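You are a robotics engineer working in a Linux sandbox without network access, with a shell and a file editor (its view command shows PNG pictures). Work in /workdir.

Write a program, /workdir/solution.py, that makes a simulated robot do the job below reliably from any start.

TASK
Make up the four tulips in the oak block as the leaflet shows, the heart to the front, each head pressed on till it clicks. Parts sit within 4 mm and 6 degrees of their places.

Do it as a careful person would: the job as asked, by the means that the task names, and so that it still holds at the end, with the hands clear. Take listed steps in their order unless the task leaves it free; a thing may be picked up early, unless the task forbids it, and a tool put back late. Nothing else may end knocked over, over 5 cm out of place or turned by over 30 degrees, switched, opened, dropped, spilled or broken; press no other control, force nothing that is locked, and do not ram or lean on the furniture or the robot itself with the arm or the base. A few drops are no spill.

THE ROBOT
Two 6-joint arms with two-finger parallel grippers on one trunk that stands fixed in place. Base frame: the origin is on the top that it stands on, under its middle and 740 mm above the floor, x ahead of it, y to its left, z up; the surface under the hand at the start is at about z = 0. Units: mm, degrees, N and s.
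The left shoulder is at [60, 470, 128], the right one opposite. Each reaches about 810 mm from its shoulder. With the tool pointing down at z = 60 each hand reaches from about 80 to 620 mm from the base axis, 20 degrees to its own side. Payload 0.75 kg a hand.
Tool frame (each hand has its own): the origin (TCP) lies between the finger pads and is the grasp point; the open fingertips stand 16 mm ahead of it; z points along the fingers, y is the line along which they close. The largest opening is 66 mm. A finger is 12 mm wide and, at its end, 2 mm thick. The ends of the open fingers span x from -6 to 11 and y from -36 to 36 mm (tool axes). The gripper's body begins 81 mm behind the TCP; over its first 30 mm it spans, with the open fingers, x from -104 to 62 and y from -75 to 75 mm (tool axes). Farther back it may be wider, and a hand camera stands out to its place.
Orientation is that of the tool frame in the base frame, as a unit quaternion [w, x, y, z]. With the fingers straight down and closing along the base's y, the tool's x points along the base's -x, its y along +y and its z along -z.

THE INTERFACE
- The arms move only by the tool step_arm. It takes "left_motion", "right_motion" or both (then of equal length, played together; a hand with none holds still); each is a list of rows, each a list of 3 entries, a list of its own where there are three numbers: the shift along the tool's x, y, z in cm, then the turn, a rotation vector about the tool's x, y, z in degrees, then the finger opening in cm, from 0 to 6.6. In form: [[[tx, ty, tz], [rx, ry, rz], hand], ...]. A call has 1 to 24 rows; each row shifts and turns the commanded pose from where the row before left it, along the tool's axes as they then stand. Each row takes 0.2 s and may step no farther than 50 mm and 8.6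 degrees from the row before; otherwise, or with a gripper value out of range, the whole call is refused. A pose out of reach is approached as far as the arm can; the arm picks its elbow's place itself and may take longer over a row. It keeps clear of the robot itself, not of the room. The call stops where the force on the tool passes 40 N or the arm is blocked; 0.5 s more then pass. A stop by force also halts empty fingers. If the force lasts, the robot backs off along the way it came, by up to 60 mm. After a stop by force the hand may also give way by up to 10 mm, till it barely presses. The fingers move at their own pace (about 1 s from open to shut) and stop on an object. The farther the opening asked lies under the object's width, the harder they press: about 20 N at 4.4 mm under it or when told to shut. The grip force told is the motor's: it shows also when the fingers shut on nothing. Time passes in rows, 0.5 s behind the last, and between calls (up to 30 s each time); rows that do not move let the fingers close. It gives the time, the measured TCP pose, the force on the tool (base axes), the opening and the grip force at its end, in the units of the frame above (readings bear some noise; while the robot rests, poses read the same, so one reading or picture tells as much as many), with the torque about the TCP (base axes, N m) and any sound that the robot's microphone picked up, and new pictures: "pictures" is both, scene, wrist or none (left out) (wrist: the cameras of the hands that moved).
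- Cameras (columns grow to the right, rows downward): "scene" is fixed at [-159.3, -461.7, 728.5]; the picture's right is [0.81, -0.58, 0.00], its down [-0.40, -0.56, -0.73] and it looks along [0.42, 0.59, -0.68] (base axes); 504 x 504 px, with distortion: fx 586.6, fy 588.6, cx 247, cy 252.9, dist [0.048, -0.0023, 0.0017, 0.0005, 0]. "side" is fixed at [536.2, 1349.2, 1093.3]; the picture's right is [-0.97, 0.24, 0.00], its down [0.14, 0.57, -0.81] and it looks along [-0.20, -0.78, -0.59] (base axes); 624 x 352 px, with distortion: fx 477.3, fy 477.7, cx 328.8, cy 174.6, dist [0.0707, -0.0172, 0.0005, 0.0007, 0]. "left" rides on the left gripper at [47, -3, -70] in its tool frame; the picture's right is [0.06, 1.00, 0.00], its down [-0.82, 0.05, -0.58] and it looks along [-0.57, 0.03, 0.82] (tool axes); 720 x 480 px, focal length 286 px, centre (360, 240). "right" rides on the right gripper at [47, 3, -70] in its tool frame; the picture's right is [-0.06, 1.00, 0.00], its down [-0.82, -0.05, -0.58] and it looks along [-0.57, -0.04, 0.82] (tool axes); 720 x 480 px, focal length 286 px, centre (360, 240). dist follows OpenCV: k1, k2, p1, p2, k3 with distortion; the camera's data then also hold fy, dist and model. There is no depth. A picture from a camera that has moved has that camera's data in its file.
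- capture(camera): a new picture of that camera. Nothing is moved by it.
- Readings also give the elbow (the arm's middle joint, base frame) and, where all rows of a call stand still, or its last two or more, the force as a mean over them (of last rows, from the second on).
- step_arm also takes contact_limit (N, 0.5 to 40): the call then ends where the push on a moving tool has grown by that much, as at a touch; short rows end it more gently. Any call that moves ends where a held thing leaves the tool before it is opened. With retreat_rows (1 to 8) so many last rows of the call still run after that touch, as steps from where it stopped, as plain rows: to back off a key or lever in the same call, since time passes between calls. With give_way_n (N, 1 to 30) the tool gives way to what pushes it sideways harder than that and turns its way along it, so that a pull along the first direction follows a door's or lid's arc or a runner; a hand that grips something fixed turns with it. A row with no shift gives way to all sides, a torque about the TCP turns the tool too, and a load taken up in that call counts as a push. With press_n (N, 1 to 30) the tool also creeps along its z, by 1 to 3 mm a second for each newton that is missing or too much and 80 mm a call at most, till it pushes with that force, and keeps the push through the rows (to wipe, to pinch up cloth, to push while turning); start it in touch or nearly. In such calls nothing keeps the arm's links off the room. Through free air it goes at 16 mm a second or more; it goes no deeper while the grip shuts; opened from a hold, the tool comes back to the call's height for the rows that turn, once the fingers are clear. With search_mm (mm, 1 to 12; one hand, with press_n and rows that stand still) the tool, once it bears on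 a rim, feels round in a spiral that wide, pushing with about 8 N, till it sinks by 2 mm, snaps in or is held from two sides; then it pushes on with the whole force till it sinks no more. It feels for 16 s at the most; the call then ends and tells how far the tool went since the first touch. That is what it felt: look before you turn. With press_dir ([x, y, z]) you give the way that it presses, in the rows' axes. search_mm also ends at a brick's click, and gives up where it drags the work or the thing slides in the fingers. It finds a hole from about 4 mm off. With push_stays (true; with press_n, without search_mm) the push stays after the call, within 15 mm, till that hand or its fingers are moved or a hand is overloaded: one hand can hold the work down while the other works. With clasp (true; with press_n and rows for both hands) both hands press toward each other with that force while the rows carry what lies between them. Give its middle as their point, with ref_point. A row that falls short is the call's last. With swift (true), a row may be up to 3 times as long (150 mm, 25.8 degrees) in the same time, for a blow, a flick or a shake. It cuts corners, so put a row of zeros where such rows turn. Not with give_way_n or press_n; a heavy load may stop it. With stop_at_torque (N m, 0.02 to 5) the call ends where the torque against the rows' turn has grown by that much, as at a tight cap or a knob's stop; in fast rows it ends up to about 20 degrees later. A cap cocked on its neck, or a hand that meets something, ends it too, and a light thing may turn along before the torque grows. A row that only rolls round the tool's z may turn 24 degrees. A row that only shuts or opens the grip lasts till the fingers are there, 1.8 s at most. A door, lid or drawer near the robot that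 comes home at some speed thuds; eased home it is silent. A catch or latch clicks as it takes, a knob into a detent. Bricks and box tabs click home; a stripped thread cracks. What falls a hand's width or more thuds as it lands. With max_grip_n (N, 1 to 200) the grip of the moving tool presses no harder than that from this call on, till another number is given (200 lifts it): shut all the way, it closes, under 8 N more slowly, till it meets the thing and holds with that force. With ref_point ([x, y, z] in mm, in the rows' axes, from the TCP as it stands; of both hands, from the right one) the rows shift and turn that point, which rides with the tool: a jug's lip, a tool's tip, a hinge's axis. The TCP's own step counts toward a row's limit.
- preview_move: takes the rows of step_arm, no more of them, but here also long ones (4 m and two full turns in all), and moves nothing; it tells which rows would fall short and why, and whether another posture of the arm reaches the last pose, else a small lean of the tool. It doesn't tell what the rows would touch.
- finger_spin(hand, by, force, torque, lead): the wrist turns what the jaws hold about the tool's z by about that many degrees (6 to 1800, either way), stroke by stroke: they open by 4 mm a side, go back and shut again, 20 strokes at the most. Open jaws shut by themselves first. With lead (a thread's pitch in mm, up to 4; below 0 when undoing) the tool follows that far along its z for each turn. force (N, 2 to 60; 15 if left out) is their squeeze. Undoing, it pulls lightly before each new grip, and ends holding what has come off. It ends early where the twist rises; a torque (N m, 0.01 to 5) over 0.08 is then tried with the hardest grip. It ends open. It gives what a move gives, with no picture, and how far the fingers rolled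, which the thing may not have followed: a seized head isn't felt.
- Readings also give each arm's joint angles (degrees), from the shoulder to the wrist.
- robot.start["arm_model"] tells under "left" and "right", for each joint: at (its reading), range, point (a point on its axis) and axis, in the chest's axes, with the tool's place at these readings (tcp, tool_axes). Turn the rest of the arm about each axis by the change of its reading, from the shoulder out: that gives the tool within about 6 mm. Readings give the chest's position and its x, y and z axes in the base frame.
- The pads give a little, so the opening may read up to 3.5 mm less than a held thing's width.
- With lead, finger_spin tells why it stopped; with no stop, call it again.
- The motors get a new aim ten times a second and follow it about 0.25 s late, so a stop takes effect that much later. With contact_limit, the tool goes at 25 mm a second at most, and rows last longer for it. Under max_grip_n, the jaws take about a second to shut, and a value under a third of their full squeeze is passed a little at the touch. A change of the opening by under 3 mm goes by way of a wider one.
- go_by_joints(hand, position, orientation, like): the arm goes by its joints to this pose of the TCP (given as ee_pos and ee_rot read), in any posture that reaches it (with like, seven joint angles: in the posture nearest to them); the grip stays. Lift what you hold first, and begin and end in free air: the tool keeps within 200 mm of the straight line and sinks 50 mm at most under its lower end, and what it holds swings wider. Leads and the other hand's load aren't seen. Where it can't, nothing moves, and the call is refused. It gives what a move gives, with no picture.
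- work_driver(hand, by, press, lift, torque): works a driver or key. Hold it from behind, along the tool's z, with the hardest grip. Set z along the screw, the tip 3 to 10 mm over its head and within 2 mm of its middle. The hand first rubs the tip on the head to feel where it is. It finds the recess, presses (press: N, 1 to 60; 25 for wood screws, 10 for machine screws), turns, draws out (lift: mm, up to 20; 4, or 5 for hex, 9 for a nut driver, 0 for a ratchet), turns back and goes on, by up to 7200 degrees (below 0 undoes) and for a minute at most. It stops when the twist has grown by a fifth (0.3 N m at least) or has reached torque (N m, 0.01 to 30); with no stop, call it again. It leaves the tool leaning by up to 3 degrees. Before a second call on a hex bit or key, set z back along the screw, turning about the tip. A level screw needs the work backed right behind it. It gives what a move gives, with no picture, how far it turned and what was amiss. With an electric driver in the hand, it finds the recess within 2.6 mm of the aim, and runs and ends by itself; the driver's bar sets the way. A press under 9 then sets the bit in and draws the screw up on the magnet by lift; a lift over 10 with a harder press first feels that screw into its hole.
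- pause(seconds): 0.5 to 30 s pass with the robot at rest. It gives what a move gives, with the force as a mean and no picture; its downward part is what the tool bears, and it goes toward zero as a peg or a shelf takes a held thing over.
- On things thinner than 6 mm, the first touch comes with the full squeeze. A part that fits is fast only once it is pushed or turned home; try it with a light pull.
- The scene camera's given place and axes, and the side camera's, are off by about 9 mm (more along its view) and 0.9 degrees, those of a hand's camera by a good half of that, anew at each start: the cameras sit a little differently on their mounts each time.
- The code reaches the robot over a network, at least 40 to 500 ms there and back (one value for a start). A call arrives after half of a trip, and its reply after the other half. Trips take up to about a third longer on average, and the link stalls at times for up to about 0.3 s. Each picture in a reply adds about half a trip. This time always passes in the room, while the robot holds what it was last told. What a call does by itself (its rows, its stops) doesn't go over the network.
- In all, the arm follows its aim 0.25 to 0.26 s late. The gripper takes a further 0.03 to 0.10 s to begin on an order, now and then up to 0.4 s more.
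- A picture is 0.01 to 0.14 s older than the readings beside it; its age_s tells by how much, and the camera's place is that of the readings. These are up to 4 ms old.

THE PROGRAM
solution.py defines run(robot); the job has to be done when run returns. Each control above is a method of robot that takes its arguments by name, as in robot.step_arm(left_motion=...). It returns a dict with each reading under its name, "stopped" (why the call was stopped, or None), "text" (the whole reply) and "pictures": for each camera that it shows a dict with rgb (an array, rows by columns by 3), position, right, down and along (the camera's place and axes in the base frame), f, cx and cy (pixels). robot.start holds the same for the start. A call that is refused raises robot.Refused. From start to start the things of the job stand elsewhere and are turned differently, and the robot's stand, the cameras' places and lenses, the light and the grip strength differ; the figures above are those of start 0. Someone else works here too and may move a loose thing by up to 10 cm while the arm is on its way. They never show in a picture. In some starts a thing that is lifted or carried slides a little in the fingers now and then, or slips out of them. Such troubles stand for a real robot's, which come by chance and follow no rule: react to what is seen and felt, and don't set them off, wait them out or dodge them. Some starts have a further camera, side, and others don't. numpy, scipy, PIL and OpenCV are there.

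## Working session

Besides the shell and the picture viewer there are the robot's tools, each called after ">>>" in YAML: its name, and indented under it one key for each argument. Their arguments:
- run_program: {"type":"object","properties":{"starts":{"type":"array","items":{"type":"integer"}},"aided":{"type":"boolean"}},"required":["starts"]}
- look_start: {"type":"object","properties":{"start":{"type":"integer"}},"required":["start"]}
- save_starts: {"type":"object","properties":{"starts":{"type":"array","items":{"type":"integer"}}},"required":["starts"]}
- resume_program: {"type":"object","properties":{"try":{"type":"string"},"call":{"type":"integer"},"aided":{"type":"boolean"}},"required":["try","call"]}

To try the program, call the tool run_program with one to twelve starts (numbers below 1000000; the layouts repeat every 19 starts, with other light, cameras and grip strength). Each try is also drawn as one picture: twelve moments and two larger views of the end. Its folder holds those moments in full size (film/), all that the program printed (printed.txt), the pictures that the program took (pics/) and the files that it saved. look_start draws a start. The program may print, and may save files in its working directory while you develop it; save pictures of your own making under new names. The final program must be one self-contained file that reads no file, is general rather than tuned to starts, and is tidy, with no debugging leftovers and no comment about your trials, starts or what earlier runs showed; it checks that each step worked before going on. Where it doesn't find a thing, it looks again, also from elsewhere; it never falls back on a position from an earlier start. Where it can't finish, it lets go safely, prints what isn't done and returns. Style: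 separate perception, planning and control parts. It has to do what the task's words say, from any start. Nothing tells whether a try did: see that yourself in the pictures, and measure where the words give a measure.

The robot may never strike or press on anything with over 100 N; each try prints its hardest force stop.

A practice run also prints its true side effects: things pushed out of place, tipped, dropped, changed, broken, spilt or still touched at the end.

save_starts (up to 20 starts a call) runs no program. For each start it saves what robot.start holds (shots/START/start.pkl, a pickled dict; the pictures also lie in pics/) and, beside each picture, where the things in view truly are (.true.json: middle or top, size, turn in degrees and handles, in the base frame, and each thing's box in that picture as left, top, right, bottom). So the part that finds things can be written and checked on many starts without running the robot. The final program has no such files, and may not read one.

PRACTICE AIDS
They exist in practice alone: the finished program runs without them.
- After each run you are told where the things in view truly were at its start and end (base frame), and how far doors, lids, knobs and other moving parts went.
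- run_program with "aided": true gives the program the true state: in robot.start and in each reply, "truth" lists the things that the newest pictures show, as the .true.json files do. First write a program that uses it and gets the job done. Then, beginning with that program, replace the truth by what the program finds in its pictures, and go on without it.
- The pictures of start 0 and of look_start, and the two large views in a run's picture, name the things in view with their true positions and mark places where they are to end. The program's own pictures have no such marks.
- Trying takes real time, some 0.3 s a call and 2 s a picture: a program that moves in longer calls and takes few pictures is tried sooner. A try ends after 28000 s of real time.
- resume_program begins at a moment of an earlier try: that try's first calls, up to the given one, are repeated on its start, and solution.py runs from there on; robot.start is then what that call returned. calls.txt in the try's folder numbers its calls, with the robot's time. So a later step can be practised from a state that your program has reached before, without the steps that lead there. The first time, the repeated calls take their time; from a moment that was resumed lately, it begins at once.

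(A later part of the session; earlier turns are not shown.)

```bash
cd /workdir; ls; wc -l w/*.py; cat w/s0_geometry.py
```

```text
__pycache__
build.sh
pics
runs
shots
solution.py
src
start0
tmp
tools_m.py
w
   40 w/dev.py
  336 w/s0_geometry.py
  304 w/s1_camera.py
  295 w/s2_parts.py
  161 w/s3_planning.py
  163 w/s4_control.py
   62 w/s5_job.py
   31 w/x_collect.py
 1392 total
"""Make up four tulips in the oak block with a two-armed robot.

The file has five parts: geometry, perception, planning, control and the job itself.
Lengths are in mm, angles in degrees; a pose is a 4 x 4 matrix in the robot's base frame.
"""
import itertools
import math
from collections import namedtuple

import cv2
import numpy as np
from scipy.ndimage import map_coordinates
from scipy.spatial import ConvexHull
from scipy.spatial.transform import Rotation

cv2.setNumThreads(1)

# =============================================================================================
# Geometry: the parts, the leaflet's design and the robot
# =============================================================================================

# The block's frame: x to the right and y to the back as seen from the heart, z up from the table.
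BLOCK_HALF = np.array([110.0, 40.0])
BLOCK_TOP = 44.0
HOLES = np.array([[x, 0.0, BLOCK_TOP] for x in (-81, -27, 27, 81)])
HEART = np.array([0.0, -25.0, BLOCK_TOP])
HEART_TO_FRONT = -90.0

# The leaflet's design, hole by hole from the left.
STEM_LENGTHS = (161.0, 211.0, 186.0, 136.0)
LEAF_DIRECTIONS = (125.0, 240.0, 300.0, 55.0)
HEAD_COLOURS = ("pink", "white", "yellow", "red")

X, Y, Z = np.eye(3)


class Trouble(Exception):
    """A step did not work out."""


def unit(vector):
    vector = np.asarray(vector, float)
    return vector / (np.linalg.norm(vector, axis=-1, keepdims=True) + 1e-12)


def length(vector):
    return np.linalg.norm(vector, axis=-1)


def wrap(angle):
    return (angle + 180.0) % 360.0 - 180.0


def heading(angle):
    return np.array([math.cos(math.radians(angle)), math.sin(math.radians(angle)), 0.0])


def bearing(vector):
    return math.degrees(math.atan2(vector[1], vector[0]))


def angle_between(a, b):
    return math.degrees(math.acos(np.clip(unit(a) @ unit(b), -1.0, 1.0)))


def turn(vector):
    """The rotation matrix of a rotation vector."""
    return cv2.Rodrigues(np.radians(np.asarray(vector, float)))[0]


def turn_vector(matrix):
    return np.degrees(cv2.Rodrigues(np.ascontiguousarray(matrix[:3, :3]))[0].ravel())


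def turn_onto(a, b):
    """The smallest rotation that takes direction a to direction b."""
    return turn(unit(np.cross(a, b)) * angle_between(a, b))


def frame(axes=None, origin=(0.0, 0.0, 0.0)):
    pose = np.eye(4)
    if axes is not None:
        pose[:3, :3] = axes
    pose[:3, 3] = origin
    return pose


def flat_frame(x, y, yaw, z=0.0):
    return frame(turn(Z * yaw), (x, y, z))


def screw(six):
    return frame(turn(six[:3]), six[3:6])


def inverse(pose):
    return frame(pose[:3, :3].T, -pose[:3, 3] @ pose[:3, :3])


def place(pose, points):
    return np.asarray(points, float) @ pose[:3, :3].T + pose[:3, 3]


def shifted(pose, shift):
    return frame(pose[:3, :3], pose[:3, 3] + shift)


def between(a, b, share):
    """The pose that lies the given share of the way from a to b."""
    axes = a[:3, :3] @ turn(turn_vector(a[:3, :3].T @ b[:3, :3]) * share)
    return frame(axes, a[:3, 3] + (b[:3, 3] - a[:3, 3]) * share)


def along(a, b, spacing):
    return np.linspace(a, b, int(length(np.subtract(b, a)) / spacing) + 2)


def hand_axes(azimuth, pitch, roll=0.0):
    """Tool axes with the fingers raised by pitch from straight down, toward the azimuth."""
    return turn(Z * azimuth) @ turn(Y * (180.0 - pitch)) @ turn(Z * roll)


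def solve(misfit, start, spread, robust=True, rounds=4):
    """Least squares with a prior of the given spread around zero; returns values and misfit."""
    values, spread = np.array(start, float), np.asarray(spread, float)
    for _ in range(rounds):
        errors = misfit(values)
        slopes = np.array([(misfit(values + step) - errors) / 1e-3 for step in np.diag(spread * 1e-3)]).T
        step = np.zeros(len(values))
        for _ in range(4 if robust else 1):
            weights = 1.0 / (1.0 + (errors + slopes @ step) ** 2 / 4.0) if robust else np.ones(len(errors))
            weighted = slopes.T * weights
            step = -np.linalg.solve(weighted @ slopes + np.eye(len(values)), weighted @ errors + values / spread)
        values += step * spread
    return values, misfit(values)


def box_corners(xs, ys, zs):
    return np.array(list(itertools.product(xs, ys, zs)), float)


def lathe(*profile):
    """A round solid about the z axis, from pairs of height and radius."""
    return np.array([heading(angle) * radius + Z * height for height, radius in profile for angle in range(0, 360, 15)])


def balls(points, radius):
    points = np.atleast_2d(points)
    return np.c_[points, np.broadcast_to(radius, len(points))]


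def place_balls(pose, some):
    return np.c_[place(pose, some[:, :3]), some[:, 3]]


def rectangle(half_x, half_y, height=0.0):
    return np.array([(x * half_x, y * half_y, height) for x, y in ((1, 1), (-1, 1), (-1, -1), (1, -1))], float)


def rim_of(corners, spacing):
    """Points along the sides of a polygon, and the direction of the side at each."""
    sides = [(along(a, b, spacing)[1:-1], unit(b - a)) for a, b in zip(corners, np.roll(corners, -1, 0))]
    return (np.vstack([points for points, _ in sides]),
            np.vstack([np.tile(direction, (len(points), 1)) for points, direction in sides]))


NO_BALLS = np.zeros((0, 4))

# The peg board and the stems' rest, with x along the rows of pegs and along the stems.
BOARD_HALF, BOARD_TOP, PEG_TOP = (125.0, 62.0), 10.0, 26.0
REST_HALF, REST_PLATE, REST_RAILS, REST_TOP = (45.0, 75.0), 6.0, 40.0, 23.0
# The leaflet leans back from its foot, toward +x.
LEAFLET_HALF, LEAFLET_HEIGHT, LEAFLET_DEPTH, LEAFLET_LEAN = 210.0, 297.0, 193.0, 27.0

# A leaf stands on the origin and leans toward +x. Its blade: height, then x and y of rim, rib and rim.
COLLAR_RADIUS, COLLAR_HEIGHT = 6.8, 18.0
BLADE = np.array([[10, 6.0, -3.4, 7.4, -0.2, 6.3, 3.8], [19, 6.6, -5.0, 9.0, -0.2, 6.3, 5.1],
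                  [28, 7.2, -7.7, 10.7, -0.2, 6.9, 7.6], [39, 8.2, -10.1, 13.2, -0.2, 8.8, 9.2],
                  [50, 11.9, -11.6, 16.6, -0.3, 11.0, 10.0], [60, 17.7, -11.8, 20.6, -0.4, 12.9, 9.5],
                  [69, 22.3, -10.5, 24.4, -0.5, 16.9, 8.2], [76, 26.0, -7.0, 27.4, -0.5, 23.1, 5.3],
                  [82, 29.8, -0.6, 29.9, -0.5, 29.8, -0.4]])
BLADE_SECTIONS = np.array([[(*row[k:k + 2], row[0]) for k in (1, 3, 5)] for row in BLADE])
LEAF_SOLIDS = [lathe((0, 6.6), (1, COLLAR_RADIUS), (15.6, COLLAR_RADIUS), (COLLAR_HEIGHT, 5.7))] + [
    np.vstack(pair) for pair in zip(BLADE_SECTIONS, BLADE_SECTIONS[1:])]

STEM_RADIUS, PIN_LENGTH = 3.0, 6.0
HEAD_RADIUS, SOCKET_RADIUS, SOCKET_HEIGHT = 17.0, 5.5, 7.0


class Part:
    """A loose part. Its frame has the origin in the middle of its foot and z along its axis.

    solids make up its outline, probes are balls that touch that outline from within, and bulk is
    balls that hold all of it. Its pose is None while nobody knows where it is.
    """

    def __init__(self, name, colour, solids, probes, bulk):
        self.name, self.colour, self.solids, self.probes, self.bulk = name, colour, solids, probes, bulk
        self.pose = None


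class Stem(Part):
    def __init__(self, size):
        self.size, self.shoulder = size, size - PIN_LENGTH
        solid = lathe((0, 2.4), (0.8, STEM_RADIUS), (self.shoulder, STEM_RADIUS))
        super().__init__(f"{size:.0f} mm stem", "green", [solid],
                         balls(along(Z * 3, Z * (self.shoulder - 3), 9), STEM_RADIUS),
                         balls(along(Z * 2, Z * (size - 2), 5), 3.5))


class Leaf(Part):
    def __init__(self, number):
        collar = balls([Z * 6.5, Z * 11.5], COLLAR_RADIUS)
        rims = BLADE_SECTIONS[2:, ::2].reshape(-1, 3)
        blade = np.vstack([BLADE_SECTIONS[1:], (BLADE_SECTIONS[1:-1] + BLADE_SECTIONS[2:]) / 2]).reshape(-1, 3)
        super().__init__(f"leaf {number}", "green", LEAF_SOLIDS, np.vstack([collar] * 3 + [balls(rims, 0.0)]),
                         np.vstack([collar + (0, 0, 0, 0.7), balls(blade, 1.5)]))


class Head(Part):
    def __init__(self, colour):
        socket = lathe((0, SOCKET_RADIUS), (SOCKET_HEIGHT, SOCKET_RADIUS))
        bulb = lathe((6, 6), (8, 11), (14, 15), (23, HEAD_RADIUS), (34, HEAD_RADIUS), (46, 14.5), (56, 10))
        probes = np.array([(0, 0, 4, 4), (0, 0, 22, 16), (0, 0, 29, HEAD_RADIUS), (0, 0, 43, 13.5)], float)
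        super().__init__(f"{colour} head", colour, [socket, bulb], probes, probes + (0, 0, 0, 1.5))


# The hand as convex solids in the tool frame. A finger is given for the +y side, shut.
FINGER_SOLIDS = (
    np.vstack([box_corners((-2.5, 8), (0, 2), [16]), box_corners((-19, 20), (3, 21), [-36])]),
    np.vstack([box_corners((-19, 24), (3, 42), [-36]), box_corners((-30, 30), (6, 42), [-81])]),
)
BODY_SOLIDS = (
    box_corners((-35, 35), (-75, 75), (-81, -111)),
    np.vstack([box_corners([-104], (-24, 24), (-92, -112)), box_corners([-62], (-24, 24), [-81]),
               box_corners([-35], (-24, 24), (-81, -140)), box_corners([-85], (-24, 24), [-135])]),
    box_corners((35, 63), (-18, 18), (-62, -111)),
    box_corners((-36, 36), (-42, 42), (-111, -205)),
)
FINGER_EDGES = np.array([[[8.3, 1.6, 15.8], [14.0, 14.3, -12.7]],
                         [[4.7, 0.0, 15.9], [-0.9, -0.1, 15.8]],
                         [[-1.6, -0.1, 15.7], [-16.6, 4.1, -25.2]]])
WIDE_OPEN = 66.0


def hand_solids(opening):
    fingers = [(solid + Y * opening / 2) * (1, side, 1) for side in (1, -1) for solid in FINGER_SOLIDS]
    return fingers + list(BODY_SOLIDS)


class ArmModel:
    """One arm's kinematics, with what calibration has learnt about its joints and its camera.

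    "Read" joint angles are those of the motors; "true" ones say where the links really are.
    """

    UPPER, KINK, FORE, HAND = math.hypot(300.0, 59.55), math.atan2(59.55, 300.0), 300.0, 199.7
    # The wrist stays bent one way: the controller loses track of an arm whose wrist is straight.
    LOW = np.array([-170.0, -100.0, 15.0, -168.0, 14.0, -168.0])
    HIGH = np.array([170.0, 67.0, 172.0, 168.0, 121.0, 168.0])
    # Joint offsets, sag under gravity, the base's shift, the camera's turn and shift.
    ERROR_SPREAD = np.r_[[1.0] * 3, [2.2] * 3, 0.2, 0.2, 0.5, 0.5, [1.0] * 3, [0.4] * 3, [4.0] * 3]

    def __init__(self, side, start):
        self.side = side
        self.mirror = -1.0 if side == "left" else 1.0
        told = start["arm_model"][side]
        self.shoulder = np.array(told["point"][1]) + np.round(start["chest position"])
        self.start_joints = np.delete(told["at"], 2)
        picture = start["pictures"][side]
        u, _, v = np.linalg.svd(np.column_stack([picture[axis] for axis in ("right", "down", "along")]))
        self.told_mount = inverse(self.chain(self.start_joints)[0]) @ frame(u @ v, picture["position"])
        self.errors = np.zeros(len(self.ERROR_SPREAD))

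    def chain(self, joints):
        """The tool's pose and, for each joint, a point on its axis and that axis."""
        spin = self.mirror * Z
        waist = turn(spin * joints[0])
        elbow = self.shoulder + waist @ turn(Y * joints[1]) @ (59.55, 0.0, 300.0)
        forearm = waist @ turn(Y * (joints[1] + joints[2]))
        wrist = elbow + forearm[:, 2] * self.FORE
        rolled = forearm @ turn(spin * joints[3])
        tool = rolled @ turn(Y * joints[4]) @ turn(spin * joints[5])
        points = np.array([self.shoulder, self.shoulder, elbow, wrist, wrist, wrist])
        axes = np.array([spin, waist[:, 1], waist[:, 1], forearm @ spin, rolled[:, 1], tool @ spin])
        return frame(tool, wrist + tool[:, 2] * self.HAND), points, axes

    def rates(self, joints, point=(0.0, 0.0, 0.0)):
        """How far a point of the tool frame moves for one degree of each joint (3 x 6)."""
        tool, points, axes = self.chain(joints)
        return np.radians(np.cross(axes, place(tool, point) - points)).T

    def joint_errors(self, joints):
        tool, points, axes = self.chain(joints)
        hand = np.cross(axes[1:5], place(tool, (-15.0, 0.0, -130.0)) - points[1:5])[:, 2] * 0.008
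        forearm = np.cross(axes[1:3], (points[2] + points[3]) / 2 - points[1:3])[:, 2] * 0.009
        load = np.r_[0.0, hand[:2] + forearm, hand[2:], 0.0]
        return self.errors[:6] - load * np.r_[0.0, self.errors[6:10], 0.0]

    @property
    def mount(self):
        """The camera's true pose in the tool frame."""
        return self.told_mount @ screw(self.errors[13:19])

    def true_joints(self, read):
        return read + self.joint_errors(read)

    def read_joints(self, true):
        return true - self.joint_errors(true - self.errors[:6])

    def tool(self, true):
        return shifted(self.chain(true)[0], self.errors[10:13])

    def reach(self, tool):
        """The true joint angles that put the tool at this pose, or None."""
        wrist = tool[:3, 3] - tool[:3, 2] * self.HAND - self.shoulder - self.errors[10:13]
        cosine = (wrist @ wrist - self.UPPER ** 2 - self.FORE ** 2) / (2 * self.UPPER * self.FORE)
        if abs(cosine) > 0.97:
            return None
        bend = math.acos(cosine)
        waist = math.atan2(wrist[1], wrist[0])
        upper = (math.atan2(math.hypot(wrist[0], wrist[1]), wrist[2])
                 - math.atan2(self.FORE * math.sin(bend), self.UPPER + self.FORE * cosine))
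        rest = (turn(Z * math.degrees(waist)) @ turn(Y * math.degrees(upper + bend))).T @ tool[:3, :3]
        joints = np.degrees([self.mirror * waist, upper - self.KINK, bend + self.KINK,
                             self.mirror * math.atan2(rest[1, 2], rest[0, 2]),
                             math.acos(np.clip(rest[2, 2], -1.0, 1.0)),
                             self.mirror * math.atan2(rest[2, 1], -rest[2, 0])])
        return joints if (joints > self.LOW).all() and (joints < self.HIGH).all() else None

    def joints_in(self, reply):
        """The read joint angles of a reply, sharpened by its finer reading of the tool's place."""
        joints = np.delete(reply[self.side + "_joint angles"], 2)
        rates = self.rates(joints)
        gap = reply[self.side + "_ee_pos"] - self.chain(joints)[0][:3, 3]
        return joints + rates.T @ np.linalg.solve(rates @ rates.T + np.eye(3) * 20.0, gap)
```

```bash
cd /workdir; cat w/s1_camera.py
```

```text
# =============================================================================================
# Perception: pictures, outlines and calibration
# =============================================================================================

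# Points of a thing, the pixels where they were seen, and the direction in which each is telling.
Marks = namedtuple("Marks", "view points pixels normals")
Fit = namedtuple("Fit", "pose marks support")


class View:
    """One picture of a hand's camera, with the joint angles that it was taken at."""

    def __init__(self, model, reply, others=()):
        picture = reply["pictures"][model.side]
        self.model = model
        self.joints = model.joints_in(reply)
        self.opening = reply[model.side + "_gripper_width"]
        self.focal = picture["f"]
        self.centre = np.array([picture["cx"], picture["cy"]]) - 0.5
        self.rgb = np.asarray(picture["rgb"])
        self.others = others
        self._colour = None
        self.update()

    def update(self):
        """Takes the camera's pose from the arm's present calibration."""
        self.tool = self.model.tool(self.model.true_joints(self.joints))
        self.camera = self.tool @ self.model.mount
        self._open = None

    @property
    def eye(self):
        return self.camera[:3, 3]

    @property
    def colour(self):
        if self._colour is None:
            self._colour = cv2.GaussianBlur(self.rgb.astype(np.float32), (0, 0), 0.7)
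        return self._colour

    def project(self, points):
        local = (np.asarray(points, float) - self.eye) @ self.camera[:3, :3]
        return local[..., :2] / np.maximum(local[..., 2:], 1.0) * self.focal + self.centre

    def rays(self, pixels):
        flat = (np.asarray(pixels, float) - self.centre) / self.focal
        return unit(np.concatenate([flat, np.ones_like(flat[..., :1])], -1)) @ self.camera[:3, :3].T

    def on_level(self, pixels, height):
        rays = self.rays(pixels)
        return self.eye + rays * (height - self.eye[2]) / np.minimum(rays[..., 2:], -1e-3)

    def scale(self, point):
        """Pixels to the millimetre at a point."""
        return self.focal / max((point - self.eye) @ self.camera[:3, 2], 1.0)

    def sample(self, image, pixels):
        """The image's values at the pixels, interpolated."""
        where = [pixels[..., 1], pixels[..., 0]]
        if image.ndim == 2:
            return map_coordinates(image, where, order=1, mode="nearest")
        return np.stack([map_coordinates(image[..., k], where, order=1, mode="nearest") for k in range(3)], -1)

    def cover(self, solids):
        """The mask of the pixels that these convex solids hide."""
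        mask = np.zeros(self.rgb.shape[:2], np.uint8)
        for solid in solids:
            if ((solid - self.eye) @ self.camera[:3, 2]).max() > 5.0:
                pixels = np.clip(self.project(solid), -5000, 5000).astype(np.int32)
                cv2.fillConvexPoly(mask, cv2.convexHull(pixels), 1)
        return mask

    @property
    def open(self):
        """The mask of the pixels that no finger hides."""
        if self._open is None:
            fingers = [place(self.tool, solid) for solid in hand_solids(self.opening)[:4]]
            hidden = cv2.dilate(self.cover(fingers + list(self.others)), np.ones((5, 5), np.uint8))
            self._open = np.pad(hidden[3:-3, 3:-3] == 0, 3)
        return self._open

    def pick(self, image, pixels):
        """The image's values at the nearest pixels; the rim's values stand for what lies beyond."""
        columns = np.clip(np.rint(pixels[..., 0]), 0, image.shape[1] - 1).astype(int)
        rows = np.clip(np.rint(pixels[..., 1]), 0, image.shape[0] - 1).astype(int)
        return image[rows, columns]

    def shows(self, points):
        return self.pick(self.open, self.project(points))


def greenness(colour):
    """About 0.1 to 0.5 on the green parts, and below zero on wood, petals and paper."""
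    red, green, blue = np.moveaxis(colour, -1, 0)
    return (green - np.maximum(0.9 * red, 1.15 * blue)) / (green + 20.0) - np.clip((red - 170.0) / 600.0, 0, 1)


def find_edges(view, pose, points, outward, reach, gate=None):
    """Looks for the outline near points of a thing, along the given directions in the picture.

    gate(inside, outside) weighs a step by the colours on its two sides.
    """
    pixels = view.project(place(pose, points))
    offsets = np.arange(-reach - 2.5, reach + 2.6, 0.5)
    line = pixels[:, None] + offsets[None, :, None] * outward[:, None]
    across = (outward[:, ::-1] * (1, -1))[:, None]
    colours = sum(view.sample(view.colour, line + across * k) for k in (-1, 0, 1)) / 3
    steps = length(colours[:, 5:-3] - colours[:, 3:-5])
    scores = steps / (colours[:, 4:-4].mean(-1) + 40.0)
    if gate is not None:
        scores = scores * gate(colours[:, :-8], colours[:, 8:])
    peaks = (steps[:, 1:-1] >= steps[:, :-2]) & (steps[:, 1:-1] >= steps[:, 2:])
    scores = scores[:, 1:-1] * peaks
    best = (scores / (1.0 + (offsets[5:-5] / (reach + 1.0)) ** 2)).argmax(1)
    rows = np.arange(len(points))
    before, top, after = (steps[rows, best + k] for k in range(3))
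    found = offsets[best + 5] + 0.25 * np.clip((before - after) / (before - 2 * top + after - 1e-6), -2, 2)
    good = scores[rows, best] > 0.025
    return Marks(view, points[good], (pixels + found[:, None] * outward)[good], outward[good])


def line_normals(view, pose, points, directions):
    """Unit normals, in the picture, of lines through points of a thing."""
    tangents = unit(view.project(place(pose, points + directions)) - view.project(place(pose, points)))
    return tangents[:, ::-1] * (1, -1)


def point_marks(view, points, pixels):
    count = len(points)
    return Marks(view, np.repeat(points, 2, 0), np.repeat(pixels, 2, 0), np.tile(np.eye(2), (count, 1)))


def mark_errors(marks, pose):
    return ((marks.view.project(place(pose, marks.points)) - marks.pixels) * marks.normals).sum(1)


def fit_pose(pose, observe, spread, reaches, pivot=None):
    """Moves a thing's pose until its outline lies on the edges in the pictures.

    observe(pose, reach) returns the marks and how many were looked for. spread tells how far the
    pose may be off, as turns and shifts in the axes of the pivot.
    """
    pivot = pose if pivot is None else pivot
    rest, change = inverse(pivot) @ pose, np.zeros(6)
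    for reach in reaches:
        marks, sought = observe(pivot @ screw(change) @ rest, reach)
        if not sum(len(m.points) for m in marks):
            return Fit(pose, [], 0.0)

        def misfit(values):
            moved = pivot @ screw(values) @ rest
            return np.concatenate([mark_errors(m, moved) for m in marks]) / max(0.5, reach / 5)

        change, _ = solve(misfit, change, spread, rounds=2)
    pose = pivot @ screw(change) @ rest
    kept = [(m, np.abs(mark_errors(m, pose)) < 1.2) for m in marks]
    marks = [Marks(m.view, m.points[k], m.pixels[k], m.normals[k]) for m, k in kept]
    return Fit(pose, marks, sum(len(m.points) for m in marks) / max(sought, 1))


def finger_marks(opening):
    """Points on the fingers' outline, and its direction at each, in the tool frame."""
    points, directions = [], []
    for (a, b), count in zip(FINGER_EDGES, (12, 4, 16)):
        for side in (1, -1):
            points.append((np.linspace(a, b, count) + Y * opening / 2) * (1, side, 1))
            directions.append(np.tile(unit(b - a) * (1, side, 1), (count, 1)))
    return np.vstack(points), np.vstack(directions)


def find_fingers(views):
    """Fits the fingers' outline in the pictures of one camera; that ties it to its own hand."""
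    shifts = box_corners(np.arange(-12, 12.1, 0.8), np.arange(-12, 12.1, 0.8), np.arange(-18, 18.1, 1.5))
    scores = np.zeros(len(shifts))
    for view in views:
        points, directions = (part[::3] for part in finger_marks(view.opening))
        normals = line_normals(view, view.tool, points, directions)
        grey = np.log(cv2.GaussianBlur(view.colour.mean(-1), (0, 0), 1.3) + 20.0)
        slopes = np.dstack([cv2.Sobel(grey, cv2.CV_32F, 1, 0), cv2.Sobel(grey, cv2.CV_32F, 0, 1)])
        pixels = view.project(place(view.tool, points) + (shifts @ view.camera[:3, :3].T)[:, None])
        scores += np.sqrt(np.abs((view.pick(slopes, pixels) * normals).sum(-1))).sum(1)

    def refine(view):
        points, directions = finger_marks(view.opening)

        def observe(pose, reach):
            return [find_edges(view, pose, points, line_normals(view, pose, points, directions), reach)], len(points)

        guess = shifted(view.tool, view.camera[:3, :3] @ shifts[scores.argmax()])
        return fit_pose(guess, observe, [0.4] * 3 + [1.5] * 3, (4, 2), view.camera)

    return sorted(map(refine, views), key=lambda fit: -fit.support)[:(len(views) + 1) // 2]


def blobs(mask, least):
    """The middles and the OpenCV statistics of a mask's blobs."""
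    _, _, stats, middles = cv2.connectedComponentsWithStats(mask.astype(np.uint8))
    keep = np.flatnonzero(stats[1:, cv2.CC_STAT_AREA] >= least) + 1
    return middles[keep], stats[keep]


def hole_pixels(view):
    """Small dark spots on wood."""
    red = view.colour[..., 0]
    around = cv2.morphologyEx(view.colour, cv2.MORPH_CLOSE, np.ones((25, 25), np.uint8))
    wood = (around[..., 0] > around[..., 2] * 1.08) & (around[..., 0] >= around[..., 1] - 3)
    middles, stats = blobs((red < around[..., 0] * 0.7) & wood & view.open, 3)
    return middles[stats[:, 2:4].max(1) < 28]


def heart_pixels(view):
    red, green, blue = np.moveaxis(view.colour + 8.0, -1, 0)
    return blobs(((red - green - 1.5 * (green - blue)) / red > 0.22) & view.open, 12)[0]


def block_spots(view):
    """Finds the heart and three or four holes; returns the block's rough pose and these marks."""
    holes, best = hole_pixels(view), None
    on_top = view.on_level(holes, BLOCK_TOP)[:, :2]
    for heart in heart_pixels(view):
        middle = view.on_level(heart, BLOCK_TOP)[:2]
        near = np.flatnonzero(length(on_top - middle) < 115)
        for (a, b), first in itertools.product(itertools.permutations(near, 2), range(3)):
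            if abs(length(on_top[a] - on_top[b]) - 54) > 16:
                continue
            model = np.c_[np.array([HEART, HOLES[first], HOLES[first + 1]])[:, :2], np.ones(3)]
            mapping = np.linalg.solve(model, [middle, on_top[a], on_top[b]])
            stretch = np.abs(np.log(np.linalg.svd(mapping[:2], compute_uv=False) + 1e-9)).max()
            if stretch > 0.33 or np.linalg.det(mapping[:2]) < 0:
                continue
            gaps = length((np.c_[HOLES[:, :2], np.ones(4)] @ mapping)[:, None] - on_top[near])
            matched = gaps.min(1) < 7
            score = matched.sum() - stretch - gaps.min(1)[matched].sum() / 15
            if matched.sum() >= 3 and (best is None or score > best[0]):
                marks = point_marks(view, np.vstack([HEART, HOLES[matched]]),
                                    np.vstack([heart, holes[near[gaps.argmin(1)[matched]]]]))
                best = score, flat_frame(*mapping[2], bearing(mapping[0])), marks
    return best and best[1:]


def block_edges(view, pose, reach):
    """Marks on the rim of the block's top."""
    points, directions = rim_of(rectangle(*BLOCK_HALF, BLOCK_TOP), 5.0)
    seen = view.shows(place(pose, points))
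    points, directions = points[seen], directions[seen]
    return find_edges(view, pose, points, line_normals(view, pose, points, directions), reach), len(points)


def find_block(view):
    """The block's pose as this one picture has it, found without a guess; None if it isn't seen."""
    found = block_spots(view)
    if found is None:
        return None
    pose, spots = found
    spread = [4.0] * 3 + [12.0] * 3
    pose = fit_pose(pose, lambda _, reach: ([spots], 1), spread, (20, 5), view.camera).pose

    def observe(pose, reach):
        edges, sought = block_edges(view, pose, reach)
        return [spots, edges], sought + len(spots.points)

    fit = fit_pose(pose, observe, spread, (9, 5, 2), view.camera)
    upright = angle_between(fit.pose[:3, 2], Z) < 12 and abs(fit.pose[2, 3]) < 45
    return fit if upright and fit.support > 0.65 and len(fit.marks[0].points) >= 6 else None


def levelled(pose):
    return flat_frame(pose[0, 3], pose[1, 3], bearing(pose[:3, 0]))


def calibrate(models, finger_fits, block_fits, block):
    """Fits the arms' errors and the block's pose to all marks; returns that pose and the misfits."""
    sights = []
    for fit, on_block in [(fit, False) for fit in finger_fits] + [(fit, True) for fit in block_fits]:
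        marks = Marks(fit.marks[0].view, *(np.concatenate(part) for part in list(zip(*fit.marks))[1:]))
        # Play in the joints moves the whole picture a little; that shared part weighs less.
        play = np.diag([0.1] * 3 + [0.5] * 3) * (1.0 if on_block else 0.4)
        camera, errors = marks.view.camera, mark_errors(marks, fit.pose)
        shared = np.array([mark_errors(marks, camera @ screw(step) @ inverse(camera) @ fit.pose) - errors
                           for step in play]).T
        directions, sizes, _ = np.linalg.svd(shared, full_matrices=False)
        noise = 0.08 * math.sqrt(len(errors))
        sights.append((marks, on_block, (directions / np.hypot(sizes, noise)).T))
    size = len(ArmModel.ERROR_SPREAD)

    def block_at(values):
        return block @ flat_frame(*values[-3:])

    def misfit(values):
        for k, model in enumerate(models):
            model.errors = values[k * size:(k + 1) * size].copy()
        errors = []
        for marks, on_block, weights in sights:
            marks.view.update()
            errors.append(weights @ mark_errors(marks, block_at(values) if on_block else marks.view.tool))
        return np.concatenate(errors)

    spread = np.r_[np.tile(ArmModel.ERROR_SPREAD, len(models)), 100.0, 100.0, 30.0]
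    values = np.r_[np.concatenate([model.errors for model in models]), 0.0, 0.0, 0.0]
    values, _ = solve(misfit, values, spread, robust=False, rounds=2)
    values, errors = solve(misfit, values, spread, rounds=1)
    return block_at(values), length(errors.reshape(-1, 6))
```

```bash
cd /workdir; cat w/s2_parts.py
```

```text
# =============================================================================================
# Perception: the loose parts
# =============================================================================================

def outline(view, pose, solids, spacing=3.0):
    """Points on the outline that convex solids have together in a picture, and its outward normals."""
    points, pixels, normals, owners, hulls = [], [], [], [], []
    for k, solid in enumerate(solids):
        corners = view.project(place(pose, solid))
        order = cv2.convexHull(corners.astype(np.float32), returnPoints=False).ravel()
        order = np.r_[order, order[0]]
        sides = np.diff(corners[order], axis=0)
        outward = unit(sides[:, ::-1] * (1, -1))
        walked = np.r_[0.0, np.cumsum(length(sides))]
        stops = np.linspace(0.0, walked[-1], int(min(walked[-1] / spacing, 150)) + 4)[:-1] + 0.01
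        side = np.minimum(np.searchsorted(walked, stops) - 1, len(sides) - 1)
        share = ((stops - walked[side]) / (length(sides[side]) + 1e-9))[:, None]
        points.append(solid[order[side]] * (1 - share) + solid[order[side + 1]] * share)
        pixels.append(corners[order[side]] + sides[side] * share)
        normals.append(outward[side])
        owners.append(np.full(len(stops), k))
        hulls.append((outward, (outward * corners[order[:-1]]).sum(1)))
    points, pixels, normals, owners = map(np.concatenate, (points, pixels, normals, owners))
    free = view.pick(view.open, pixels) & ((place(pose, points) - view.eye) @ view.camera[:3, 2] > 20)
    for k, (outward, limits) in enumerate(hulls):
        free &= (owners == k) | (((pixels + 0.8 * normals) @ outward.T - limits).max(1) > 0)
    return points[free], normals[free]


def green_edge(inside, outside):
    """Weighs the steps from a green part to something else."""
    return np.clip(greenness(inside) / 0.04, 0, 1) * np.clip((0.08 - greenness(outside)) / 0.06, 0, 1)


def fit_outline(views, pose, solids, spread, reaches, gate=green_edge, pivot=None):
    def observe(pose, reach):
        outlines = [outline(view, pose, solids) for view in views]
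        marks = [find_edges(view, pose, *some, reach, gate) for view, some in zip(views, outlines) if len(some[0])]
        return marks, sum(len(points) for points, _ in outlines)

    return fit_pose(pose, observe, spread, reaches, pivot)


def has_colour(name, colour):
    """Which of these pixel values have the colour of a part or of paper."""
    red, green, blue = np.moveaxis(colour + 6.0, -1, 0)
    reddish = (green < 0.48 * red) & (blue < 0.52 * red) & (blue > 0.72 * green)
    if name == "green":
        return greenness(colour) > 0.03
    if name == "red":
        return reddish
    if name == "pink":
        return (blue - green > 0.02 * red) & (green < 0.93 * red) & (red > 60) & ~reddish
    if name == "yellow":
        return (blue < 0.45 * green + np.maximum(green - 215.0, 0.0) * 1.5) & (green > 0.66 * red) & (green < 1.03 * red)
    return (blue > 0.78 * green) & (np.abs(red - green) < 0.11 * red) & (blue < green + 14) & (green > 95)


def part_mask(view, name):
    """The pixels of parts of one colour, with a head's green socket and without glints and bores."""
    mask = has_colour(name, view.colour)
    if name != "green":
        near = cv2.dilate(mask.astype(np.uint8), np.ones((15, 15), np.uint8)) > 0
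        mask |= has_colour("green", view.colour) & near
    mask = cv2.morphologyEx(mask.astype(np.uint8), cv2.MORPH_CLOSE, np.ones((2, 2) if name == "green" else (5, 5), np.uint8))
    _, labels, stats, _ = cv2.connectedComponentsWithStats(1 - mask, connectivity=4)
    small = stats[:, cv2.CC_STAT_AREA] < (150 if name == "green" else 1500)
    return (mask > 0) | small[labels]


class Silhouettes:
    """Several pictures' masks of one colour, as maps of the distance to their outlines."""

    def __init__(self, views, name):
        self.views, self.maps = views, []
        for view in views:
            mask = part_mask(view, name)
            outside, inside = (cv2.distanceTransform(some.astype(np.uint8), cv2.DIST_L2, 5)
                               for some in (~mask, mask | ~view.open))
            self.maps.append(np.where(view.open, np.where(mask, 0.5 - inside, outside - 0.5), np.nan))

    def excess(self, centres, radii):
        """For each picture, how far balls stand out of the mask; nan where they are hidden."""
        for view, distances in zip(self.views, self.maps):
            depths = (centres - view.eye) @ view.camera[:3, 2]
            yield view.pick(distances, view.project(centres)) * np.where(depths > 20, depths, np.nan) / view.focal + radii

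    def costs(self, poses, probes):
        """How badly a part at each of these poses would fill the masks; about 0.4 if it is there."""
        centres = np.einsum("nij,kj->nki", poses[:, :3, :3], probes[:, :3]) + poses[:, None, :3, 3]
        costs = [np.where(np.isnan(excess), 1.3, np.clip(excess, 0, 4) + 0.4 * np.clip(-excess, 0, 5))
                 for excess in self.excess(centres, probes[:, 3])]
        return np.mean(costs, (0, 2))

    def seeds(self, radius, heights, count):
        """Places where a ball of this radius fits into the masks."""
        points = []
        for view, distances in zip(self.views, self.maps):
            inside = np.nan_to_num(-distances).astype(np.float32)
            ridge = (inside >= cv2.dilate(inside, np.ones((5, 5), np.uint8)) - 0.3) & (inside > 0.4 * radius)
            pixels = np.argwhere(ridge)[::max(1, ridge.sum() // 400), ::-1]
            points += [view.on_level(pixels, height) for height in heights]
        points = np.vstack(points)
        points = points[(np.abs(points[:, :2] - (330, 0)) < (380, 650)).all(1)]
        poses = np.tile(np.eye(4), (len(points), 1, 1))
        poses[:, :3, 3] = points
        costs = self.costs(poses, balls((0, 0, 0), radius))
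        return points[spread_out(points, costs, 0.6 * radius, count, 2.5)]

    def improve(self, pose, probes, spread, pivot=None):
        """A random search round a pose; returns the best pose and its cost."""
        random = np.random.default_rng(0)
        pivot = shifted(pose, pose[:3, :3] @ probes[0, :3]) if pivot is None else pivot
        spread = np.array(spread, float)
        changes = np.zeros((1, 6))
        for shrink in (1.0, 0.6, 0.35, 0.2, 0.1):
            changes = np.vstack([changes, changes[random.integers(len(changes), size=700)]
                                 + random.normal(size=(700, 6)) * spread * shrink])
            poses = pivot @ screws(changes) @ inverse(pivot) @ pose
            costs = self.costs(poses, probes) + 0.01 * ((changes / spread) ** 2).sum(1)
            order = np.argsort(costs)
            changes = changes[order[:10]]
        return poses[order[0]], costs[order[0]]


def screws(sixes):
    poses = np.tile(np.eye(4), (len(sixes), 1, 1))
    poses[:, :3, :3] = Rotation.from_rotvec(sixes[:, :3], degrees=True).as_matrix()
    poses[:, :3, 3] = sixes[:, 3:]
    return poses


def spread_out(points, costs, spacing, count, limit):
    """The numbers of the cheapest points that lie apart from each other."""
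    order, chosen = np.argsort(costs), []
    order = order[costs[order] < limit]
    while len(order) and len(chosen) < count:
        chosen.append(order[0])
        order = order[length(points[order] - points[order[0]]) > spacing]
    return np.array(chosen, int)


def attitudes(tilts, spacing, spins):
    """Axes that lean by each of these tilts to all sides, with each of these spins."""
    return np.array([turn(np.cross(Z, heading(side)) * tilt) @ turn(Z * spin) for tilt in tilts for spin in spins
                     for side in np.linspace(0, 360, int(360 * math.sin(math.radians(tilt)) / spacing) + 2)[1:]])


def fit_part(views, part, pose, spread, reaches=(5, 3, 2), pivot=None):
    """Fits a part's outline to the edges in the pictures."""

    def petal_edge(inside, outside):
        return np.maximum(green_edge(inside, outside), has_colour(part.colour, inside) & ~has_colour(part.colour, outside))

    def observe(pose, reach):
        marks, sought = [], 0
        for view in views:
            points, normals = outline(view, pose, part.solids)
            sought += len(points)
            if len(points) and part.colour == "green":
                marks.append(find_edges(view, pose, points, normals, reach, green_edge))
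            elif len(points):
                # Petals are uneven, so their marks count for less than the socket's.
                some = find_edges(view, pose, points, normals, reach + 1.5 * view.scale(pose[:3, 3]), petal_edge)
                weights = np.where(length(some.points[:, :2]) < SOCKET_RADIUS + 0.1, 1.0, 0.4 / view.scale(pose[:3, 3]))
                marks.append(some._replace(normals=some.normals * weights[:, None]))
        return marks, sought

    return fit_pose(pose, observe, spread, reaches, pivot)


def search_parts(views, part, anchor, heights, axes, count):
    """Looks for parts of one shape anywhere on the table; returns the good fits, the best first.

    anchor is the probe that is looked for first, at these heights; axes are the attitudes tried.
    """
    silhouettes = Silhouettes(views, part.colour)
    seeds = silhouettes.seeds(anchor[3], heights, 25 * count)
    poses = np.tile(np.eye(4), (len(seeds), len(axes), 1, 1))
    poses[..., :3, :3] = axes
    poses[..., :3, 3] = seeds[:, None] - axes @ anchor[:3]
    poses = poses.reshape(-1, 4, 4)
    for probes, keep in ((part.probes[-3:-2], 40000), (part.probes[::3], 4000), (part.probes, 4000)):
        costs = silhouettes.costs(poses, probes)
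        order = np.argsort(costs)[:keep]
        poses, costs = poses[order], costs[order]
    signature = part.probes[[0, -1, -2, -3], :3]
    keys = np.array([place(pose, signature).ravel() for pose in poses])
    pivot = frame(origin=anchor[:3])
    rough = [silhouettes.improve(poses[k], part.probes, [5, 5, 14, 2, 2, 2], poses[k] @ pivot)
             for k in spread_out(keys, costs, 14.0, 8 * count, 2.2)]
    rough = [(pose, cost) for pose, cost in rough if place(pose, part.bulk[:, :3])[:, 2].min() > -7]
    keys = np.array([place(pose, signature).ravel() for pose, _ in rough])
    fits = [fit_part(views, part, rough[k][0], [3, 3, 6, 2, 2, 2], pivot=rough[k][0] @ pivot)
            for k in spread_out(keys, np.array([cost for _, cost in rough]), 6.0, 3 * count, 2.0)]
    found = []
    for fit in sorted(fits, key=lambda fit: -fit.support):
        bulk = place(fit.pose, part.bulk[:, :3])
        apart = all(np.median(length(bulk[:, None] - place(other.pose, part.bulk[:, :3])).min(1)) > 5 for other in found)
        if fit.support > 0.4 and apart and sum(len(marks.points) > 12 for marks in fit.marks) >= max(2, len(views) / 2):
            found.append(fit)
    return found[:count]


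def find_leaves(views, count):
    leaf = Leaf(0)
    axes = attitudes((0, 60, 70, 80, 90, 100, 110), 9, range(0, 360, 24))
    return search_parts(views, leaf, np.array([0, 0, 9, COLLAR_RADIUS]), np.arange(5.0, 34.0, 2.0), axes, count)


def find_head(views, head):
    fits = search_parts(views, head, head.probes[2], np.arange(16.0, 46.0, 2.5), attitudes((0, 75, 90), 10, [0]), 2)
    return fits[0] if fits else None


def trace_stem(view, pose):
    """Where the green begins and ends along a line's z axis, and how white it is beyond each end."""
    stations = np.arange(-260.0, 260.0, 0.5)
    points = place(pose, stations[:, None] * Z)
    colours, seen = view.sample(view.colour, view.project(points)), view.shows(points)
    green = cv2.medianBlur((has_colour("green", colours) & seen).astype(np.uint8)[None], 9)[0]
    green = cv2.morphologyEx(green[None], cv2.MORPH_CLOSE, np.ones((1, 41), np.uint8))[0]
    middle = len(stations) // 2
    first, last = middle - np.argmin(green[middle::-1]), middle + np.argmin(green[middle:])
    if first < 20 or last > len(stations) - 20 or not (seen[first - 12:first].all() and seen[last:last + 12].all()):
        return None
    whiteness = [colours[k + 2:k + 9, 2].mean() for k in (first - 10, last)]
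    return stations[first], stations[last], whiteness


def find_stems(views, stems):
    """The poses of those of these stems that lie in the pictures."""
    found, silhouettes = {}, Silhouettes(views, "green")
    for view in views:
        _, labels, stats, _ = cv2.connectedComponentsWithStats((part_mask(view, "green") & view.open).astype(np.uint8))
        for label in np.flatnonzero(stats[1:, 2:4].max(1) > 50) + 1:
            points = view.on_level(np.argwhere(labels == label)[:, ::-1], 14.0)
            middle = points.mean(0)
            _, sizes, (direction, _, _) = np.linalg.svd(points - middle, full_matrices=False)
            size = np.ptp(points @ direction)
            if not 90 < size < 260 or sizes[1] > 0.07 * sizes[0] or any(
                    length(place(inverse(fit.pose), middle)[:2]) < 15 for fit in found.values()):
                continue
            piece, line = Stem(0.8 * size), frame(turn_onto(Z, direction), middle)
            back = frame(origin=-Z * piece.shoulder / 2)
            heights = np.arange(3.0, 50.0, 2.0)
            guesses = np.array([frame(line[:3, :3], view.on_level(view.project(middle), z)) @ back for z in heights])
            guess = guesses[(silhouettes.costs(guesses, piece.probes) - 0.3 * np.isin(heights, (3, 21))).argmin()]
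            guess, _ = silhouettes.improve(guess, piece.probes, [1, 1, 0.01, 1, 1, 0.01], guess @ inverse(back))
            line = fit_part(views, piece, guess, [0.3, 0.3, 0.01, 0.4, 0.4, 0.01], pivot=guess @ inverse(back)).pose @ inverse(back)
            traces = [trace for trace in (trace_stem(other, line) for other in views) if trace]
            if not traces:
                continue
            first, last, (white_first, white_last) = (np.median(some, 0) for some in zip(*traces))
            stem = min(stems, key=lambda stem: abs(stem.shoulder - (last - first)))
            if abs(stem.shoulder - (last - first)) < 8 and abs(white_first - white_last) > 12:
                pose = line @ frame(turn(X * (0 if white_last > white_first else 180)), Z * (first + last) / 2)
                pose = pose @ frame(origin=-Z * stem.shoulder / 2)
                fit = fit_part(views, stem, pose, [0.1, 0.1, 0.01, 0.3, 0.3, 2], (3, 2))
                if fit.support > 0.5:
                    found[stem] = fit
    return found


def find_flat(views, likeness, corners, guess, spans):
    """Finds the polygon on the table that is more like a thing just inside its rim than just outside."""
    images = [np.where(view.open, likeness(view.colour), np.nan).astype(np.float32) for view in views]
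    points, directions = rim_of(corners, 28.0)
    inward = np.cross(unit(np.cross(corners[1] - corners[0], corners[2] - corners[1])), directions)
    spans = np.array(spans, float)
    for band in (12.0, 5.0, 2.0):
        steps = np.array([band, band, math.degrees(band / length(corners[0] - corners[2]) * 2)])
        grid = box_corners(*(np.arange(-span, span + 0.1, step) for span, step in zip(spans, steps)))
        poses = guess @ screws(np.c_[np.zeros((len(grid), 2)), grid[:, [2, 0, 1]], np.zeros(len(grid))])
        inner, outer = (np.einsum("nij,kj->nki", poses[:, :3, :3], points + inward * side) + poses[:, None, :3, 3]
                        for side in (band, -band))
        total, count = 0.0, 1.0
        for view, image in zip(views, images):
            contrast = view.pick(image, view.project(inner)) - view.pick(image, view.project(outer))
            total, count = total + np.clip(np.nan_to_num(contrast), -1, 1), count + np.isfinite(contrast)
        scores = (total / count).mean(1)
        guess, spans = poses[scores.argmax()], steps * 1.6
    return guess, scores.max()


def find_board(views, guess):
    return find_flat(views, lambda colour: 3.0 * np.log(colour[..., 0] + 20.0), rectangle(*BOARD_HALF, BOARD_TOP),
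                     guess, (60, 60, 45))


def find_leaflet(views):
    sheet = place(frame(turn(Y * (LEAFLET_LEAN - 90.0))), rectangle(LEAFLET_HEIGHT / 2, LEAFLET_HALF) + X * LEAFLET_HEIGHT / 2)
    return find_flat(views, lambda colour: has_colour("white", colour), sheet, flat_frame(490, 80, 0), (100, 220, 12))
```

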